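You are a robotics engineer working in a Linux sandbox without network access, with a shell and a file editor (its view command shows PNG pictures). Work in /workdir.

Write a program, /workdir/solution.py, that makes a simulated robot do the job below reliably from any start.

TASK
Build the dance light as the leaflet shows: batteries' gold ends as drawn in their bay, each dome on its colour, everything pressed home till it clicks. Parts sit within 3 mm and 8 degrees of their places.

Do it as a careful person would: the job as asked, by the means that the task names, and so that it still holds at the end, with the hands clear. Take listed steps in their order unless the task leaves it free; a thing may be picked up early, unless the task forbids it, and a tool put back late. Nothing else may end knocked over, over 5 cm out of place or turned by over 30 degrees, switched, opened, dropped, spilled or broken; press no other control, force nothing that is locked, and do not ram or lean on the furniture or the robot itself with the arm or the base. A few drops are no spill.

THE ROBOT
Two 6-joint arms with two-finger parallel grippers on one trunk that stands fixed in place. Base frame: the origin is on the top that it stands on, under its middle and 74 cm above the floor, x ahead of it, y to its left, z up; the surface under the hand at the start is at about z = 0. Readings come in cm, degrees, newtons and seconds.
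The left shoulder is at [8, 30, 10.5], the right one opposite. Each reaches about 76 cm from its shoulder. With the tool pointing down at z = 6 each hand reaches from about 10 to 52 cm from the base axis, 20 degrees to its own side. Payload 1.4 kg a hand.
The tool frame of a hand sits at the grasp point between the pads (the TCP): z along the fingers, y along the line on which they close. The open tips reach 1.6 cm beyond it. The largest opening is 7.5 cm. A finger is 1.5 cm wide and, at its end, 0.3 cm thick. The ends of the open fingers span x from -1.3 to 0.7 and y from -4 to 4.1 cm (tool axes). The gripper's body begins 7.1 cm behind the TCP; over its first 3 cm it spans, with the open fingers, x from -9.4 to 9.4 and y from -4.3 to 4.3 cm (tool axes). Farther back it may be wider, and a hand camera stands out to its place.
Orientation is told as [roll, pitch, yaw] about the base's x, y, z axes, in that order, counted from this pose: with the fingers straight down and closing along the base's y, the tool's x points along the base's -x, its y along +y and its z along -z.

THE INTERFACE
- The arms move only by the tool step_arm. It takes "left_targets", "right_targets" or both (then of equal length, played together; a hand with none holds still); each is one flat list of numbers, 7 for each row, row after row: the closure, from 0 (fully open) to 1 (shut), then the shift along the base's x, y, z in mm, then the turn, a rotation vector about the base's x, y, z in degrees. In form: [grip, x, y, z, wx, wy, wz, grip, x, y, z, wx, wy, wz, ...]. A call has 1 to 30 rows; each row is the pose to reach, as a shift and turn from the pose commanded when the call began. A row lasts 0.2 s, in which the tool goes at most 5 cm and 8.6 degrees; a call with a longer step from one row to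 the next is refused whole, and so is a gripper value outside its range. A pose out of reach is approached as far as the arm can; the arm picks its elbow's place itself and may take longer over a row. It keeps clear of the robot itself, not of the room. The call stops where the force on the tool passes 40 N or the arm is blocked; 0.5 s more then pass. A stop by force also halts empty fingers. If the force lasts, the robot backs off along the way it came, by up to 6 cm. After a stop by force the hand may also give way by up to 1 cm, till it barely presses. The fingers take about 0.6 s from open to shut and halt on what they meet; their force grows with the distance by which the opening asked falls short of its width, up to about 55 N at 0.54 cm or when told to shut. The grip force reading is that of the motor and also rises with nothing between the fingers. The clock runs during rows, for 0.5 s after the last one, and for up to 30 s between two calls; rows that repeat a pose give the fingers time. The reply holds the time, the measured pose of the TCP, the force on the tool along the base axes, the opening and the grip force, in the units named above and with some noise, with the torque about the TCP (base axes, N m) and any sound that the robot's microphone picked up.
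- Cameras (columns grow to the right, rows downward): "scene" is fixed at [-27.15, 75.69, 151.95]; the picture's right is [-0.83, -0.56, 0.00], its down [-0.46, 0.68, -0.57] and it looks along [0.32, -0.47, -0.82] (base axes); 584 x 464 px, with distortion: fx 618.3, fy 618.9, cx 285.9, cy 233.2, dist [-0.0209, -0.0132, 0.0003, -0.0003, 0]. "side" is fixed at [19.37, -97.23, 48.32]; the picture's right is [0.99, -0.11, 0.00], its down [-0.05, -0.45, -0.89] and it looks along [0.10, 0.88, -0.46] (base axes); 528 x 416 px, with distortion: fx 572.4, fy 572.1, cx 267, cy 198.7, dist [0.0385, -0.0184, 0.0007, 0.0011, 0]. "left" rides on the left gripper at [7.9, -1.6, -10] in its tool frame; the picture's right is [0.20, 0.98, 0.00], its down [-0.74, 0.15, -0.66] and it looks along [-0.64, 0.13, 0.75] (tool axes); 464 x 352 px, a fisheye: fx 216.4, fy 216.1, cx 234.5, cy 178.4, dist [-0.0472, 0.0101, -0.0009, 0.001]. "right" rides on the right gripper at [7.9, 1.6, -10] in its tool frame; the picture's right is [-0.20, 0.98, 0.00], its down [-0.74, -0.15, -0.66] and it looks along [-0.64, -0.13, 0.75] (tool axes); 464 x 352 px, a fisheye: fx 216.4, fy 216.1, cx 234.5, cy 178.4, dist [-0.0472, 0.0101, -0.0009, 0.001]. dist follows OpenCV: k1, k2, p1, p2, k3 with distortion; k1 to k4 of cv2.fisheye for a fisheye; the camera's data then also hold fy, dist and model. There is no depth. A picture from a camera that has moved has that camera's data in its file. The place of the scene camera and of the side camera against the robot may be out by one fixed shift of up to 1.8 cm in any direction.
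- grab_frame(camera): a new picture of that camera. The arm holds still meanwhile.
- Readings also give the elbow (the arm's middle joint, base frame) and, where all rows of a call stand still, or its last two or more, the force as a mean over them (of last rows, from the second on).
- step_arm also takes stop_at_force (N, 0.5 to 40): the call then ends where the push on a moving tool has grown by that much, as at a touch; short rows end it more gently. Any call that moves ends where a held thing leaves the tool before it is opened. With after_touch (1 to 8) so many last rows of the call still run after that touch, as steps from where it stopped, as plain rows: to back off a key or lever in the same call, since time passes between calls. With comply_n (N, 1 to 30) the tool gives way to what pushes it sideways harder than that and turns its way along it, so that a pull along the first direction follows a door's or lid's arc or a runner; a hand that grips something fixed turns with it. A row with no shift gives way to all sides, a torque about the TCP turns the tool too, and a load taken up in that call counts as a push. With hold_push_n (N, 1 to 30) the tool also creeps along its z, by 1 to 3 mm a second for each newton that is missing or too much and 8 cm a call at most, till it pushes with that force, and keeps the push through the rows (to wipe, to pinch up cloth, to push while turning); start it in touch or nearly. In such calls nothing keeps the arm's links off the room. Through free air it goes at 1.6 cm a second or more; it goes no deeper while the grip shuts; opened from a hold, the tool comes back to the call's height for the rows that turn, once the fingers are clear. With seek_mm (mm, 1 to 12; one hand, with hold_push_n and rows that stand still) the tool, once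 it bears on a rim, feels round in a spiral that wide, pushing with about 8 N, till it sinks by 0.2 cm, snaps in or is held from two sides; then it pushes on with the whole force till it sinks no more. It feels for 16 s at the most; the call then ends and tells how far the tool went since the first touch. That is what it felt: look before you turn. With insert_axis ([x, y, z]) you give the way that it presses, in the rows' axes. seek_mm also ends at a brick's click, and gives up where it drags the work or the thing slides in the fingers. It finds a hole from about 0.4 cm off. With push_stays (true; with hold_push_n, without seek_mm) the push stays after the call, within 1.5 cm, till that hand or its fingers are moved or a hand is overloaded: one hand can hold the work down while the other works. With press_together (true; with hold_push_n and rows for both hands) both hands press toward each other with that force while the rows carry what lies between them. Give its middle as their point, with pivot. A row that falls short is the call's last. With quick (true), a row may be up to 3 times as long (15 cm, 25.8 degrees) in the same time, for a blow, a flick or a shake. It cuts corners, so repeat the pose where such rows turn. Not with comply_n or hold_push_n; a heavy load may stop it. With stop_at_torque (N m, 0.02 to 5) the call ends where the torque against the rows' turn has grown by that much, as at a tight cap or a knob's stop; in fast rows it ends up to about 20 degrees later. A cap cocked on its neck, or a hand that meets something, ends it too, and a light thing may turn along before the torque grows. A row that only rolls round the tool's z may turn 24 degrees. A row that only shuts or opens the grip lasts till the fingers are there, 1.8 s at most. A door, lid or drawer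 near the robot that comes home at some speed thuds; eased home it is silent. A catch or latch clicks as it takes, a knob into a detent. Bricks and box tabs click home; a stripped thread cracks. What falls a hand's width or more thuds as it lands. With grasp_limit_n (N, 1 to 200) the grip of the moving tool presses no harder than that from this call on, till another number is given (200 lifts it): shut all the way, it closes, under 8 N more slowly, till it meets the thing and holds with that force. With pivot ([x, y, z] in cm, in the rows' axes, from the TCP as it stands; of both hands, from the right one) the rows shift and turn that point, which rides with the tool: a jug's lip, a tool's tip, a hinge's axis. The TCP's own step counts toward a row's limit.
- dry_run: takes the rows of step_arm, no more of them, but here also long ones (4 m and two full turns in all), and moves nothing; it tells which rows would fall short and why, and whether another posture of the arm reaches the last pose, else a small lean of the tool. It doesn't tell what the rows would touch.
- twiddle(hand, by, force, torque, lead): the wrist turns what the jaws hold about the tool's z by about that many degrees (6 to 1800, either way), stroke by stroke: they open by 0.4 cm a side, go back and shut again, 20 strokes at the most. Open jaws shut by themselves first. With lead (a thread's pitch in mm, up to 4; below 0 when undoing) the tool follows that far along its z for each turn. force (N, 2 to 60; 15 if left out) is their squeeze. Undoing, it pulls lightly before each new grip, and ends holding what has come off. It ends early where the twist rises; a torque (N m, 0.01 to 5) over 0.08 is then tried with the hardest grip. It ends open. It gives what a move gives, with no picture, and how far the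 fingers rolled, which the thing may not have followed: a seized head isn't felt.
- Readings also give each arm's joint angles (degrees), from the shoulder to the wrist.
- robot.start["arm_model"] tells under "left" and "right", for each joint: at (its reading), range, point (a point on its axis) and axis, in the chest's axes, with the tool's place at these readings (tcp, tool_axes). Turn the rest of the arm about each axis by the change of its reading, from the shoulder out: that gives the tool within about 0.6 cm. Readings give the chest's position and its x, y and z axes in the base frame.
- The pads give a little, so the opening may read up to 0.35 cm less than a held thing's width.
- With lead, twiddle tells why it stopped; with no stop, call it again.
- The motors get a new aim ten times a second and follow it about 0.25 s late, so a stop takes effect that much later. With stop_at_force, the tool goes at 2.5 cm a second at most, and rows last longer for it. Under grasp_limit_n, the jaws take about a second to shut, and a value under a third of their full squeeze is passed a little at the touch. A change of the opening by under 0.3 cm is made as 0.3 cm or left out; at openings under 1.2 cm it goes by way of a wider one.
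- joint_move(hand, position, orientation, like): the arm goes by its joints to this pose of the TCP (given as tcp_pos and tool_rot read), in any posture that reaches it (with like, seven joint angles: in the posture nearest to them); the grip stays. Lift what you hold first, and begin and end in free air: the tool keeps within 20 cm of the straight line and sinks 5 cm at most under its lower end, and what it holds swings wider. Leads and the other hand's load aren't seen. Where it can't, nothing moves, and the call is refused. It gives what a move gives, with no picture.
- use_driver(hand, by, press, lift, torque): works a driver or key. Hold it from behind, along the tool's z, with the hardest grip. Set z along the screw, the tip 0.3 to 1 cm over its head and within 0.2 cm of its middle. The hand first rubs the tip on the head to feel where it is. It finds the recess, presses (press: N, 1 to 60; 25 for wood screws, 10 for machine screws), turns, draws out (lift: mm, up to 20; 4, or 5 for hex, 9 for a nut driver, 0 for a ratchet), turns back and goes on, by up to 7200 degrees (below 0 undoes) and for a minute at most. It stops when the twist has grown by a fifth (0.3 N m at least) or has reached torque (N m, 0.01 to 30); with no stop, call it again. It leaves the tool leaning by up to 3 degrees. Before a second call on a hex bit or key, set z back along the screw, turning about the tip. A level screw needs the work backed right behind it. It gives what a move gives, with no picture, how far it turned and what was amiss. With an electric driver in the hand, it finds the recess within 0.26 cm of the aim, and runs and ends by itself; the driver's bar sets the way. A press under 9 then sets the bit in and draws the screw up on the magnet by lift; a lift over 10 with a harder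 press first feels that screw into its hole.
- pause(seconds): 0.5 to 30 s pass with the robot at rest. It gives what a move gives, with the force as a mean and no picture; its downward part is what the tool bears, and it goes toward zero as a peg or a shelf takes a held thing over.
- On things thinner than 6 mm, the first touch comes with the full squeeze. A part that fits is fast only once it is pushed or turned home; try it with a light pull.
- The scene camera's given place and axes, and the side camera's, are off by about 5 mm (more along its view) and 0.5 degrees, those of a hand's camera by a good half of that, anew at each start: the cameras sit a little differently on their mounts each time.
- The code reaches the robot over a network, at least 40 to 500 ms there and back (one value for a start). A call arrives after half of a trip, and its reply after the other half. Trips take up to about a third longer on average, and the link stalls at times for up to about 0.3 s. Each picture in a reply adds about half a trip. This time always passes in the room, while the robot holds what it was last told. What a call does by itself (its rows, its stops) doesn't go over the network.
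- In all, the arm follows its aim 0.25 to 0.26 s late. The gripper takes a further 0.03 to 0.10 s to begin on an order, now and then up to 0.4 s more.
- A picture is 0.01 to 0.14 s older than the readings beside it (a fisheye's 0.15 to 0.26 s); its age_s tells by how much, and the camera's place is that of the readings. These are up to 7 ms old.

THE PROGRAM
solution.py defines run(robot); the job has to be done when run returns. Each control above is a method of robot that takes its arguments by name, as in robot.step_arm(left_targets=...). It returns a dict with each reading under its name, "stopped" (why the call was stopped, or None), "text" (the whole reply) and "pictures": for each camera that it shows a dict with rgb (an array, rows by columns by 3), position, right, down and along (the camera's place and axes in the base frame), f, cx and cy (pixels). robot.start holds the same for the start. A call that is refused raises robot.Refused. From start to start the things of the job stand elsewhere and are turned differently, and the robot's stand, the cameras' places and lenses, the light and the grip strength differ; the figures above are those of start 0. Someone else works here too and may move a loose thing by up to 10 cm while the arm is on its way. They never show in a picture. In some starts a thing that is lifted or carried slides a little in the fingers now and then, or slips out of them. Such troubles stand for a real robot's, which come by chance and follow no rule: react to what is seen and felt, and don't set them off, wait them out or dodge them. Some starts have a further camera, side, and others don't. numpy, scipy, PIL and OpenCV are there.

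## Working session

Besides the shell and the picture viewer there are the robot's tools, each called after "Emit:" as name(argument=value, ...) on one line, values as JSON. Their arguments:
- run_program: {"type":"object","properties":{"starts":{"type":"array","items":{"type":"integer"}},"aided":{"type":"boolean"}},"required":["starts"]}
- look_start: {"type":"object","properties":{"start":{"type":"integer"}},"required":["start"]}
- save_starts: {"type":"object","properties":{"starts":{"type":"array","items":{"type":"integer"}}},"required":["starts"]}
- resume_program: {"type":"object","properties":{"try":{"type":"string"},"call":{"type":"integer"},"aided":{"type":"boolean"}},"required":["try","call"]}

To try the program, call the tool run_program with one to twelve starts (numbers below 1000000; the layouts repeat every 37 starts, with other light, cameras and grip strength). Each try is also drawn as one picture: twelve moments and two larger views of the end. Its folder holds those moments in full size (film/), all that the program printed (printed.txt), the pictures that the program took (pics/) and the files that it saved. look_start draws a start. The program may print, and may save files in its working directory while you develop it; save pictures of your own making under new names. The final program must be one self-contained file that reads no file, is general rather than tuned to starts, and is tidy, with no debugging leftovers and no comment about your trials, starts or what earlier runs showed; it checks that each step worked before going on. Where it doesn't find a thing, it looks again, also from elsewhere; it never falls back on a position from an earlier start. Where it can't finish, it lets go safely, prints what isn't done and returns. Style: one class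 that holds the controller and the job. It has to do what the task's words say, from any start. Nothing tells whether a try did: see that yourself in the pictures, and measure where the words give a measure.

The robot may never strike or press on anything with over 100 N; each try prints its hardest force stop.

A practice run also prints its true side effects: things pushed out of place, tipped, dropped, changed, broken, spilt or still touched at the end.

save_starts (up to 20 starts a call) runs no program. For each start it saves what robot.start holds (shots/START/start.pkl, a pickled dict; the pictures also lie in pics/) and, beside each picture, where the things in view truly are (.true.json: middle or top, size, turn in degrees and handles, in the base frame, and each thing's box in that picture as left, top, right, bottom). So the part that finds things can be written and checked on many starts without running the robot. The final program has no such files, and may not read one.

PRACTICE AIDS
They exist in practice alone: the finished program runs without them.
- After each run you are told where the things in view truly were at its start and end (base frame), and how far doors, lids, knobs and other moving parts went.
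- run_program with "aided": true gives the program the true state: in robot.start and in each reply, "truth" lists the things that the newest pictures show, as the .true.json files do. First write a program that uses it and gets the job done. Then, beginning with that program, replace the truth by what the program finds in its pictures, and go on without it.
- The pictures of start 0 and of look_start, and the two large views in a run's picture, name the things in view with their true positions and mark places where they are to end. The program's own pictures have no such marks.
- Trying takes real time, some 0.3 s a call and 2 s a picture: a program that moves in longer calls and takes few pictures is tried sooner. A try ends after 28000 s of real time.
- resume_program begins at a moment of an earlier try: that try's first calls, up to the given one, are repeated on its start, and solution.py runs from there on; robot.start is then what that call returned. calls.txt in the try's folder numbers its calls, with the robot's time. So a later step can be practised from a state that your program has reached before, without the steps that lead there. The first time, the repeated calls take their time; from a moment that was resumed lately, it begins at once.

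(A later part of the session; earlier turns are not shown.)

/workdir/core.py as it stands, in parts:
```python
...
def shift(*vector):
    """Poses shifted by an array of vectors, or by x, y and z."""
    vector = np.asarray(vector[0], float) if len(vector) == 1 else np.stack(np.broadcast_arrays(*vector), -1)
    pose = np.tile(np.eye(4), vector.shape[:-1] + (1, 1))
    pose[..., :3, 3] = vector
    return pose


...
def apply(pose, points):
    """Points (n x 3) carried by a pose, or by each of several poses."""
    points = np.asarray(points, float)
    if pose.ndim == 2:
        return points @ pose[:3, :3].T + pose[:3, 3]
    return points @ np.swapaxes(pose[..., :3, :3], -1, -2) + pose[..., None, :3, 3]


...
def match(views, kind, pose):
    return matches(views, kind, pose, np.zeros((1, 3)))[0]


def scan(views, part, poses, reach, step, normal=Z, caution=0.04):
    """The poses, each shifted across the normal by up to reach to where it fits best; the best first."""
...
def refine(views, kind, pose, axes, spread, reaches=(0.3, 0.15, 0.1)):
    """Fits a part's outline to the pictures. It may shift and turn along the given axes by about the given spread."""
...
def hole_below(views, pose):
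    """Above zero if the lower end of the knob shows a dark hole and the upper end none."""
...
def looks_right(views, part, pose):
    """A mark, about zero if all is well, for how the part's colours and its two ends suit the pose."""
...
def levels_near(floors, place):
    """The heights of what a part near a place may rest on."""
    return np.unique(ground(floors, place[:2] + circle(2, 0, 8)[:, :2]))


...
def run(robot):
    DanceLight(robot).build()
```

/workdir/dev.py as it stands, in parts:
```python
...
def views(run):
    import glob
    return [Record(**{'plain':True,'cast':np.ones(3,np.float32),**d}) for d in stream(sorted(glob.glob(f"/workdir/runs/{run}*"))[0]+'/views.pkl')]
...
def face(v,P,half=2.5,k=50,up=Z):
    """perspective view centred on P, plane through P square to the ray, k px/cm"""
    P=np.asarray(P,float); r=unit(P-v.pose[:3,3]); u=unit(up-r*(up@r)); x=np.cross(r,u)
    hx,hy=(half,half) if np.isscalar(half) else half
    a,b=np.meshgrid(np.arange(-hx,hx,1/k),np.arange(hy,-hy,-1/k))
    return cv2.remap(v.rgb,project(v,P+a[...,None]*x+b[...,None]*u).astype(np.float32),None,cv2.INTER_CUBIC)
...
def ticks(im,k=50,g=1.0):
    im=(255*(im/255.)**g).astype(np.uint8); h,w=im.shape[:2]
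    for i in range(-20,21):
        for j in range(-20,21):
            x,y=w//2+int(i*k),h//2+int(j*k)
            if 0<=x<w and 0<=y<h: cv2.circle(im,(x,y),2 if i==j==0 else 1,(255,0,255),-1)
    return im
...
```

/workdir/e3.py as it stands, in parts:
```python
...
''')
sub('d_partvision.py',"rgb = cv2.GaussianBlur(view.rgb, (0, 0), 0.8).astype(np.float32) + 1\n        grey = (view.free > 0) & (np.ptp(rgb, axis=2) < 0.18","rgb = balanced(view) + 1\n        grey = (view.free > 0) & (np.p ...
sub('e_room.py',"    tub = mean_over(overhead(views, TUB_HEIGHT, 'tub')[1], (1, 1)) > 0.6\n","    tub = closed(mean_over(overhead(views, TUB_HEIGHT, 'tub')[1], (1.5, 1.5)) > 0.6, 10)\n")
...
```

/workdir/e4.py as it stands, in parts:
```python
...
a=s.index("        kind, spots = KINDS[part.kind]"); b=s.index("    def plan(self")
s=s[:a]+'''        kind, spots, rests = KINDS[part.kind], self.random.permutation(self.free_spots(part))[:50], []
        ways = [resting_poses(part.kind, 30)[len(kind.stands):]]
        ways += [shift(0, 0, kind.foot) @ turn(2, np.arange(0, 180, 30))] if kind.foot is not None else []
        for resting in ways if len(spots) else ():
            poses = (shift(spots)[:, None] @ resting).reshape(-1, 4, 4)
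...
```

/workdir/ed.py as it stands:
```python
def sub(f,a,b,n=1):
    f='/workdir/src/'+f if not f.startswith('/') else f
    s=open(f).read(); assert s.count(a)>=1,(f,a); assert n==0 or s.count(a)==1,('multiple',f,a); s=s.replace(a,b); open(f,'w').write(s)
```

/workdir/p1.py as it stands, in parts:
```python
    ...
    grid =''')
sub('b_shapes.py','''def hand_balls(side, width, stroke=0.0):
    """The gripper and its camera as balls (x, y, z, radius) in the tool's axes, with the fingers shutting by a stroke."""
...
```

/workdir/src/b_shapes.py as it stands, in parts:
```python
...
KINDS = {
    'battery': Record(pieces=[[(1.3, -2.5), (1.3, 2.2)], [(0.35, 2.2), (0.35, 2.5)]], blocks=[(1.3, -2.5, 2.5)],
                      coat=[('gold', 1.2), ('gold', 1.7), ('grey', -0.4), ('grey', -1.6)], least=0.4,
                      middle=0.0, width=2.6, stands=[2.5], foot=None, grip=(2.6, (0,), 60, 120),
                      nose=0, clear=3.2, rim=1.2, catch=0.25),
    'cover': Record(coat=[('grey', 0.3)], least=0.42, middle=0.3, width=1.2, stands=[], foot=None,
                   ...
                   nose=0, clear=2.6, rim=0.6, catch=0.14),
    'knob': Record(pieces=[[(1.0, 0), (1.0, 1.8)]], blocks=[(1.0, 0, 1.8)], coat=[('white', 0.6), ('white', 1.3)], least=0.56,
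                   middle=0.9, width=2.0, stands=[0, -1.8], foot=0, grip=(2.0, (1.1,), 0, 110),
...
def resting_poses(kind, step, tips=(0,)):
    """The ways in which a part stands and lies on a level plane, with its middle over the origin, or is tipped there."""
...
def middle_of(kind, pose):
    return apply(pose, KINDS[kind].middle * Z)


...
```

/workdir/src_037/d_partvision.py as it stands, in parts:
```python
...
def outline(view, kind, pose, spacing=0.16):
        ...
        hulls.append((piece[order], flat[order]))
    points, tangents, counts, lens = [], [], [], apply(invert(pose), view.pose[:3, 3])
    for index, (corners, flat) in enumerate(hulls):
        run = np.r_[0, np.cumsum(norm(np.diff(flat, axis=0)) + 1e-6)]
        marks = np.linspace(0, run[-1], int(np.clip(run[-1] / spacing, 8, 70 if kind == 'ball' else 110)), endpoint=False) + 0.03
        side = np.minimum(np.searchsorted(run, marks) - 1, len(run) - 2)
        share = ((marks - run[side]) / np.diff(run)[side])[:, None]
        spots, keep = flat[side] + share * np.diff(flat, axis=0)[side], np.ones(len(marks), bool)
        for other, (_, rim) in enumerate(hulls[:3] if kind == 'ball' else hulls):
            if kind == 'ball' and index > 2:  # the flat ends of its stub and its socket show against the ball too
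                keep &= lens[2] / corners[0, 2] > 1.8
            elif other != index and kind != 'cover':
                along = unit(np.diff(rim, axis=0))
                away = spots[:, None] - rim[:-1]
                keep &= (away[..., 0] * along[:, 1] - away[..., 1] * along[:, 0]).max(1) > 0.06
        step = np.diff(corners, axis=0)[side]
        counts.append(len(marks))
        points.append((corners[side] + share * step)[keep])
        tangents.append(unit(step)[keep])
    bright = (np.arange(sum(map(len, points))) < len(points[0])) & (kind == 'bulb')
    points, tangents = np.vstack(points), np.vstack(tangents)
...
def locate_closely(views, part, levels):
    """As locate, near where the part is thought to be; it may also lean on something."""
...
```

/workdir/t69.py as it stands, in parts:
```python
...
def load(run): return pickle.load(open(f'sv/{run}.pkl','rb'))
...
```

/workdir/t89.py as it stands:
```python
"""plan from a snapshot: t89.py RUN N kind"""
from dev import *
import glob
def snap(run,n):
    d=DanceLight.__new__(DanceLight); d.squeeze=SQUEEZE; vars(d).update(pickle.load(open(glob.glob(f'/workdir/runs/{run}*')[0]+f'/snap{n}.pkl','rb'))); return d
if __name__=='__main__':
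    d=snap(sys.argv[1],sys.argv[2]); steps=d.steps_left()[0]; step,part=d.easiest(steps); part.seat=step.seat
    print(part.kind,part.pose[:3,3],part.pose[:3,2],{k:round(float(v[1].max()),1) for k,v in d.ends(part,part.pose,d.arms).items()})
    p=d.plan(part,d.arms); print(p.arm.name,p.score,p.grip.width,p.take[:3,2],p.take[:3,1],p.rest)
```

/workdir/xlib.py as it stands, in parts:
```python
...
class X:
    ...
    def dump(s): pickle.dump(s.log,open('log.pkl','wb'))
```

```bash
cd /workdir; export OMP_NUM_THREADS=1 OPENBLAS_NUM_THREADS=1; cat > t84.py <<'E'
from t89 import *
d=snap('037_start67',785); part=[p for p in d.parts if p.kind=='knob'][0]
V=[v for v in views('037_start67') if 785<v.call<=810]
m=np.array([28.4,-26.5,1.0]); print([v.call for v in V],levels_near(d.room.floors,m),[(f.pose[:3,3],f.half) for f in d.room.floors])
ims=[ticks(face(v,m if v.call<805 else apply(v.tool,[0,0,1.]),3,50)) for v in V]
while len(ims)<8: ims.append(0*ims[0])
cv2.imwrite('v/a.png',np.vstack([np.hstack(ims[:4]),np.hstack(ims[4:8])])[...,::-1])
W=V[:4]
for lv in (0,.8):
  for pose in shift(*m[:2],lv)@resting_poses('knob',360)[:2]:
    p=scan(W,part,[pose],1.2,.12)[0]; p=refine(W,'knob',p,shift(middle_of('knob',p)),[0.2, 0.2, 0.1, 0.5, 0.5, 10], (0.2, 0.15, 0.1))
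    print(lv,p[:3,3],p[2,2].round(),round(match(W,'knob',p),2),round(looks_right(W,part,p),2),round(hole_below(W,p),2))
pickle.dump(V,open('sv/k67.pkl','wb'))
E
python3 t84.py
```

```text
[789, 792, 794, 796, 800, 808, 810] [0.] [(array([ 35.5, -14. ,   0.4]), array([14.7, 10.5,  0.4])), (array([34.75, 40.  ,  0.4 ]), array([14.7, 10.5,  0.4]))]
0 [ 28.41 -26.54   0.03] 1.0 0.6 0.05 0.66
0 [ 28.4  -26.55   1.82] -1.0 0.6 -0.26 -0.63
0.8 [ 28.47 -26.47   0.58] 1.0 0.46 0.15 0.98
0.8 [ 28.47 -26.46   2.4 ] -1.0 0.46 -0.15 -0.96
```

View /workdir/v/a.png

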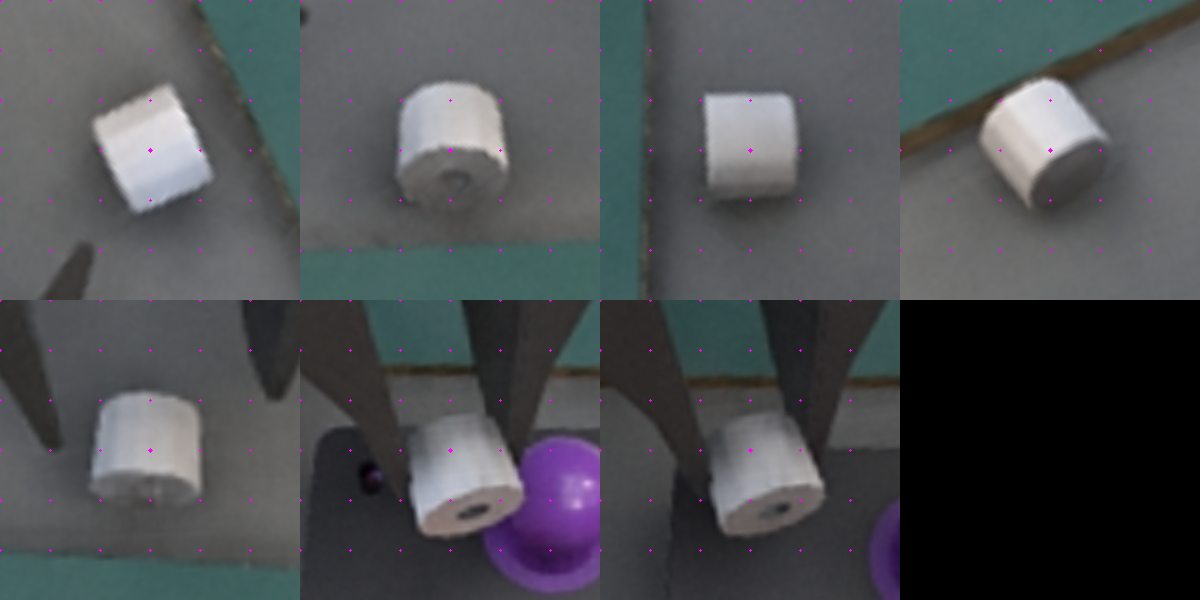

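```bash
cd /workdir; export OMP_NUM_THREADS=1 OPENBLAS_NUM_THREADS=1; cat > t99.py <<'E'
"""cache inspections of a kind: t99.py KIND GLOB..."""
from t89 import *
import re
def nums(t): return np.array([float(x) for x in re.findall(r'-?\d+\.?\d*',t)])
def collect(run,kind):
    P=[(int(m[1]),m[2]) for m in (re.match(r'\[(\d+) \d+s\] (.*)',l) for l in open(f'runs/{run}/log.txt')) if m]
    cases=[]; k=None
    for i,(n,t) in enumerate(P):
        if t.startswith('====='): k=t.split()[1]; col=t.split()[2]; place=nums(t.split('[')[-1]); sn=n
        if t.startswith('plan') and 'True' not in t: place=nums(t.split('[')[1].split(']')[0])
        if t.startswith('inspect') and k==kind and not P[i+1][1].startswith('inspect'): cases.append((n,int(t.split()[1]),place,t,sn,col))
    if not cases: return []
    V=views(run); out=[]
    for n,k,place,t,sn,col in cases:
        s=max(x for x in (int(re.search(r'snap(\d+)',f)[1]) for f in glob.glob(f'runs/{run}/snap*')) if x<=sn)
        d=snap(run,s); W=[Record(**{a:b for a,b in vars(v).items() if a not in('looks','edges')}) for v in V if v.call<=n][-k:]
        out.append(Record(run=run,n=n,views=W,place=place,text=t,floors=d.room.floors,colour=None if col=='None' else col))
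    return out
if __name__=='__main__':
    C=sum([collect(r[5:],sys.argv[1]) for r in sorted(sum([glob.glob('runs/'+g) for g in sys.argv[2:]],[]))],[])
    pickle.dump(C,open(f'sv/insp_{sys.argv[1]}.pkl','wb')); print(len(C))
E
python3 t99.py knob '036*' '037*'; cat > t84.py <<'E'
from dev import *
for c in pickle.load(open('sv/insp_knob.pkl','rb')):
    part=Record(kind='knob',colour=None,pose=shift(c.place-.9*Z)); pose,fit,lead=locate_closely(c.views,part,levels_near(c.floors,c.place))
    print(c.run[:3]+c.run[9:],c.n,len(c.views),middle_of('knob',pose)[2].round(1),pose[:3,2].round(1),'%.2f %.2f'%(fit,lead))
E
python3 build.py; python3 t84.py > o1.txt; python3 - <<'E'
from ed import sub
sub('d_partvision.py',"""        for other, (_, rim) in enumerate(hulls[:3] if kind == 'ball' else hulls):
            if kind == 'ball' and index > 2:  # the flat ends of its stub and its socket show against the ball too
                keep &= lens[2] / corners[0, 2] > 1.8
            elif other != index and kind != 'cover':
""","""        for other, (solid, rim) in enumerate(hulls if kind != 'cover' else ()):
            if not np.ptp(corners[:, 2]):  # a flat end that faces the camera shows against the part itself too
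                keep &= (lens - corners[0])[2] * np.sign(corners[0, 2] - KINDS[kind].middle) > 4
            elif other != index and np.ptp(solid[:, 2]):
""")
sub('b_shapes.py',"pieces=[[(1.0, 0), (1.0, 1.8)]], blocks=[(1.0, 0, 1.8)], coat=[('white', 0.6), ('white', 1.3)], least=0.56,","pieces=[[(1.0, 0), (1.0, 1.8)], [(1.0, 0)], [(1.0, 1.8)]], blocks=[(1.0, 0, 1.8)],\n                   coat=[('white', 0.6), ('white', 1.3)], least=0.56,")
E
python3 build.py; python3 t84.py > o2.txt; paste o1.txt o2.txt | awk -F'\t' '{split($2,a," "); s=""; for(i=4;i<=length(a);i++) s=s" "a[i]; print $1" |"s}'
```

```text
32
03639 927 3 1.6 [0. 0. 1.] 0.97 0.28 | 1.6 [0. 0. 1.] 1.49 0.28
03642 991 3 1.7 [-0. -0.  1.] 1.00 0.22 | 1.6 [-0. -0. 1.] 1.51 0.27
03644 854 3 1.6 [-0.  0.  1.] 1.02 0.27 | 1.6 [-0. 0. 1.] 1.56 0.28
03653 876 3 1.6 [-0. -0.  1.] 1.05 0.28 | 1.6 [-0. 0. 1.] 1.58 0.27
03654 1015 3 1.6 [-0. -0.  1.] 0.93 0.27 | 1.6 [-0. -0. 1.] 1.44 0.27
03655 910 4 1.6 [-0.  0.  1.] 0.75 0.23 | 1.6 [0. 0. 1.] 1.14 0.30
03655 938 3 0.8 [-0.  0.  1.] 0.90 0.22 | 0.8 [-0. 0. 1.] 1.43 0.29
03656 872 3 0.9 [-0.  0.  1.] 0.83 0.18 | 0.9 [0. 0. 1.] 1.05 0.31
03656 901 3 1.7 [ 0. -0.  1.] 0.87 0.22 | 1.7 [-0. -0. 1.] 1.28 0.28
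03656 920 4 1.6 [0. 0. 1.] 0.76 0.18 | 1.6 [0. 0. 1.] 1.17 0.57
03657 826 4 1.0 [ 0.1 -1.  -0. ] 0.67 0.06 | 1.0 [-0. -0. 1.] 0.89 0.18
03657 855 4 1.7 [-0.8  0.5  0. ] 0.85 0.14 | 1.7 [-0.8 0.5 -0. ] 0.95 0.05
03658 1010 3 1.7 [-0.  0.  1.] 0.84 0.26 | 1.7 [-0. 0. 1.] 1.35 0.28
03659 1364 3 1.6 [0. 0. 1.] 0.98 0.21 | 1.6 [-0. 0. 1.] 1.49 0.28
03660 1056 3 1.6 [0. 0. 1.] 0.90 0.23 | 1.6 [-0. -0. 1.] 1.40 0.29
03761 750 3 1.6 [ 0. -0.  1.] 1.01 0.29 | 1.6 [-0. -0. 1.] 1.54 0.29
03761 781 4 0.7 [0. 0. 1.] 0.73 0.20 | 0.6 [-0. 0. 1.] 1.16 0.30
03762 826 3 1.6 [ 0. -0.  1.] 0.93 0.31 | 1.6 [-0. 0. 1.] 1.44 0.31
03764 1036 3 1.6 [-0. -0.  1.] 0.99 0.18 | 1.5 [-0. 0. 1.] 1.49 0.25
03764 1061 3 0.7 [0. 0. 1.] 0.89 0.27 | 0.7 [0. 0. 1.] 1.43 0.29
03765 770 3 1.7 [-0.  0.  1.] 0.97 0.30 | 1.7 [-0. 0. 1.] 1.51 0.30
03766 872 3 1.6 [ 0. -0.  1.] 0.99 0.27 | 1.6 [-0. 0. 1.] 1.52 0.27
03767 796 4 0.9 [-0.  0.  1.] 0.67 0.01 | 0.9 [-0. 0. 1.] 0.97 0.28
03767 974 4 1.0 [0.7 0.8 0. ] 0.79 0.09 | 0.9 [ 0. -0. 1.] 1.02 0.24
03767 1005 4 1.7 [-0.9  0.5 -0. ] 0.95 0.08 | 1.6 [0. 0. 1.] 1.08 0.07
03767 1036 3 1.6 [0. 0. 1.] 1.04 0.28 | 1.6 [ 0. -0. 1.] 1.59 0.27
03768 1146 3 1.5 [0. 0. 1.] 1.02 0.30 | 1.4 [0. 0. 1.] 1.53 0.27
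03769 790 4 1.6 [-0. -0.  1.] 0.74 0.21 | 1.6 [-0. -0. 1.] 1.18 0.32
03770 928 3 1.7 [-0.  0.  1.] 1.00 0.26 | 1.7 [-0. -0. 1.] 1.51 0.26
03771 876 4 0.9 [1. 0. 0.] 0.76 0.11 | 0.8 [-0. -0. 1.] 0.92 0.10
03771 904 4 1.9 [-0.9  0.5 -0. ] 0.95 0.10 | 1.7 [-0. -0. 1.] 1.16 0.08
03772 801 4 1.1 [-0. -1.  0.] 0.69 0.02 | 0.9 [ 0. -0. 1.] 0.93 0.18
```

```bash
cd /workdir && ls && wc -l src/*.py && diff -r src src_037 | head -250
```

```text
__pycache__
ballviews.pkl
build.py
cal1.pkl
cal1.py
cal2.py
cal3.py
cal4.py
cal5.py
core.py
dev.py
e1.py
e2.py
e3.py
e4.py
e5.py
ed.py
eps_bulb.pkl
exp.py
fallback_031.py
fallback_036.py
fallback_037.py
free.pkl
geo1.py
geo2.py
geo3.py
kin.py
kin2.py
lg.py
mk.py
mon.log
mon.sh
nowaybu.pkl
nowaydo.pkl
o1.txt
o2.txt
p1.py
parts0.pkl
pics
runs
self.pkl
selffit.pkl
shots
sol_dev.py
solution.py
src
src_031
src_036
src_037
start0
sv
t1.py
t10.py
t11.py
t12.py
t13.py
t14.py
t15.py
t16.py
t17.py
t18.py
t19.py
t2.py
t20.py
t21.py
t22.py
t23.py
t24.py
t25.py
t26.py
t27.py
t28.py
t29.py
t3.py
t30.py
t31.py
t32.py
t33.py
t34.py
t35.py
t36.py
t37.py
t38.py
t39.py
t4.py
t40.py
t41.py
t42.py
t43.py
t44.py
t45.py
t46.py
t47.py
t5.py
t50.py
t51.py
t52.py
t53.py
t54.py
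t55.py
t56.py
t57.py
t58.py
t6.py
t60.py
t61.py
t62.py
t63.py
t64.py
t65.py
t66.py
t67.py
t68.py
t69.py
t7.py
t70.py
t71.py
t72.py
t73.py
t74.py
t75.py
t76.py
t77.py
t78.py
t79.py
t8.py
t80.py
t81.py
t82.py
t83.py
t84.py
t85.py
t86.py
t87.py
t88.py
t89.py
t9.py
t90.py
t91.py
t92.py
t93.py
t94.py
t95.py
t96.py
t97.py
t98.py
t99.py
v
vis0.py
vz.py
x1.txt
xlib.py
   235 src/a_geometry.py
   260 src/b_shapes.py
   195 src/c_kitvision.py
   316 src/d_partvision.py
   217 src/e_room.py
   451 src/k_control.py
   127 src/m_plan.py
   355 src/n_handle.py
    93 src/p_job.py
  2249 total
Self-collision fit (t64/t65): feet = box(3.6,10.2,z<5.6)+cyl r5.5 h13.7, upper arm box(-1.3;4.9,3.2,16.3,corner3.5), +-0.8. Rotvec wraps at 180deg within a call -> max 20 rows/call.
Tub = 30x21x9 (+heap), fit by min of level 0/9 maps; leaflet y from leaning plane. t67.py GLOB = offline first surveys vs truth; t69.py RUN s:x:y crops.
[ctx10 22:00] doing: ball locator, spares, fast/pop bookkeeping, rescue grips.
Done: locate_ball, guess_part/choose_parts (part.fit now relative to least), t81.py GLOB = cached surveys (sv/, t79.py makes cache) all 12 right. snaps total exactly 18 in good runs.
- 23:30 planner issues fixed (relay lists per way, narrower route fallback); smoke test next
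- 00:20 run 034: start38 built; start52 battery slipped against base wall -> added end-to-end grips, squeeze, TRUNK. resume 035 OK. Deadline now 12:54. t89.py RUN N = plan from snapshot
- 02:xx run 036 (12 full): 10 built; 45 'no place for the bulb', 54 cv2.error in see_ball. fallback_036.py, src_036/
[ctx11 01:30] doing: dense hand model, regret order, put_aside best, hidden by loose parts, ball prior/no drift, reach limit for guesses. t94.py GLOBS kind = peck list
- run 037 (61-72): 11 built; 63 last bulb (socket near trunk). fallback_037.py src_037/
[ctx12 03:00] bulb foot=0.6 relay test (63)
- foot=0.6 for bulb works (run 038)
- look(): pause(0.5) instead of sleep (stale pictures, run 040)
diff -r src/a_geometry.py src_037/a_geometry.py
6a7
> import time
diff -r src/b_shapes.py src_037/b_shapes.py
145c145
<                    middle=0.9, width=1.4, stands=[0.75], foot=0.6, grip=(1.4, (0.95, 1.1), 0, 110),
---
>                    middle=0.9, width=1.4, stands=[0.75], foot=None, grip=(1.4, (0.95, 1.1), 0, 110),
151,152c151
<     'knob': Record(pieces=[[(1.0, 0), (1.0, 1.8)], [(1.0, 0)], [(1.0, 1.8)]], blocks=[(1.0, 0, 1.8)],
<                    coat=[('white', 0.6), ('white', 1.3)], least=0.56,
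---
>     'knob': Record(pieces=[[(1.0, 0), (1.0, 1.8)]], blocks=[(1.0, 0, 1.8)], coat=[('white', 0.6), ('white', 1.3)], least=0.56,
218c217
<     found = [grip(holds, merit, height, width, 2.6 if kind in ('ball', 'cover') else 1.4, firm=True)]
---
>     found = [grip(holds, merit, height, width, 2.6 if kind == 'ball' else 1.4, firm=True)]
diff -r src/d_partvision.py src_037/d_partvision.py
71,74c71,74
<         for other, (solid, rim) in enumerate(hulls if kind != 'cover' else ()):
<             if not np.ptp(corners[:, 2]):  # a flat end that faces the camera shows against the part itself too
<                 keep &= (lens - corners[0])[2] * np.sign(corners[0, 2] - KINDS[kind].middle) > 4
<             elif other != index and np.ptp(solid[:, 2]):
---
>         for other, (_, rim) in enumerate(hulls[:3] if kind == 'ball' else hulls):
>             if kind == 'ball' and index > 2:  # the flat ends of its stub and its socket show against the ball too
>                 keep &= lens[2] / corners[0, 2] > 1.8
>             elif other != index and kind != 'cover':
diff -r src/k_control.py src_037/k_control.py
9a10
> PICTURE_AGE = 0.35  # a picture shows the past, so the arm has to have been at rest for so long
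125c126
<         self.read(self.robot.pause(seconds=0.5))  # a picture shows the past, so the arm has to have been at rest
---
>         time.sleep(PICTURE_AGE)
155c156
<     def drive(self, arm, corners, pace=4.5):
---
>     def drive(self, arm, corners, pace=4.5, **options):
160,161c161,162
<         turns = norm(untwist(poses[1:] @ invert(poses[:-1]))[:, 3:])
<         effort = np.cumsum(np.maximum(norm(np.diff(poses[:, :3, 3], axis=0)) / pace, turns / 8.2) + 1e-6)
---
>         effort = np.cumsum(np.maximum(norm(np.diff(poses[:, :3, 3], axis=0)) / pace,
>                                       norm(untwist(poses[1:] @ invert(poses[:-1]))[:, 3:]) / 8.2) + 1e-6)
164,165c165
<         calls = int(np.ceil(max(len(commands) / 20, turns.sum() / 95)))
<         return all(self.send(arm, chunk) for chunk in np.array_split(commands, calls))
---
>         return all(self.send(arm, commands[first:first + 20], **options) for first in range(0, len(commands), 20))
304c304
<         q = q[(joint_margin(q) > 5) & (q[:, 1] > -38)][:250]  # an arm that leans far back hangs otherwise in its gears
---
>         q = q[joint_margin(q) > 5][:250]
diff -r src/n_handle.py src_037/n_handle.py
29c29
<     def resight(self, views, part, pose, axes, spread, sways=(0,), reach=0.6):
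---
>     def resight(self, views, part, pose, axes, spread, sways=(0,)):
32c32
<         rough = scan(views, part, poses, reach, 0.08, middle_of(part.kind, pose) - views[-1].pose[:3, 3], 0.15)[0]
---
>         rough = scan(views, part, poses, 0.6, 0.08, middle_of(part.kind, pose) - views[-1].pose[:3, 3], 0.15)[0]
43,47c43,45
<             near, far = (self.resight([view], part, part.pose, shift(middle), [0.15, 0.15, 0.1, 0.5, 0.5, 1.5], reach=reach)
<                          for reach in (0.6, 1.6))
<             pose, fit = far if far[1] > max(near[1], 0.3) + 0.15 else near
<             self.note('hover', middle_of(part.kind, pose) - middle, fit, looks_right([view], part, pose), near[1], far[1])
<             if fit + 0.2 * looks_right([view], part, pose) < 0.17:
---
>             pose, fit = self.resight([view], part, part.pose, shift(middle), [0.15, 0.15, 0.1, 0.5, 0.5, 1.5])
>             self.note('hover', middle_of(part.kind, pose) - middle, fit, looks_right([view], part, pose))
>             if fit + looks_right([view], part, pose) < -0.05:
56,59c54
<             self.nip_deeper(arm, plan.grip)
<         elif 0 < arm.width - plan.grip.width - plan.grip.play[1] < 0.5:  # the fingertips also hold what the part lies on
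<             self.note('wide', arm.width)
<             self.shut_again(arm, plan.grip, shift(0, 0, 0.35) @ self.tool(arm))
---
>             self.nip_deeper(arm)
69c64
<     def nip_deeper(self, arm, grip):
---
>     def nip_deeper(self, arm):
75,80c70,72
<                 self.shut_again(arm, grip, self.tool(arm) @ shift(0, 0, min(now - wanted, 0.7)))
< 
<     def shut_again(self, arm, grip, tool):
<         self.set_grip(arm, grip.opening)
<         self.glide(arm, tool, 0.15)
<         self.set_grip(arm, 0)
---
>                 self.set_grip(arm, OPENING)
>                 self.glide(arm, self.tool(arm) @ shift(0, 0, min(now - wanted, 0.7)), 0.15)
>                 self.set_grip(arm, 0)
```

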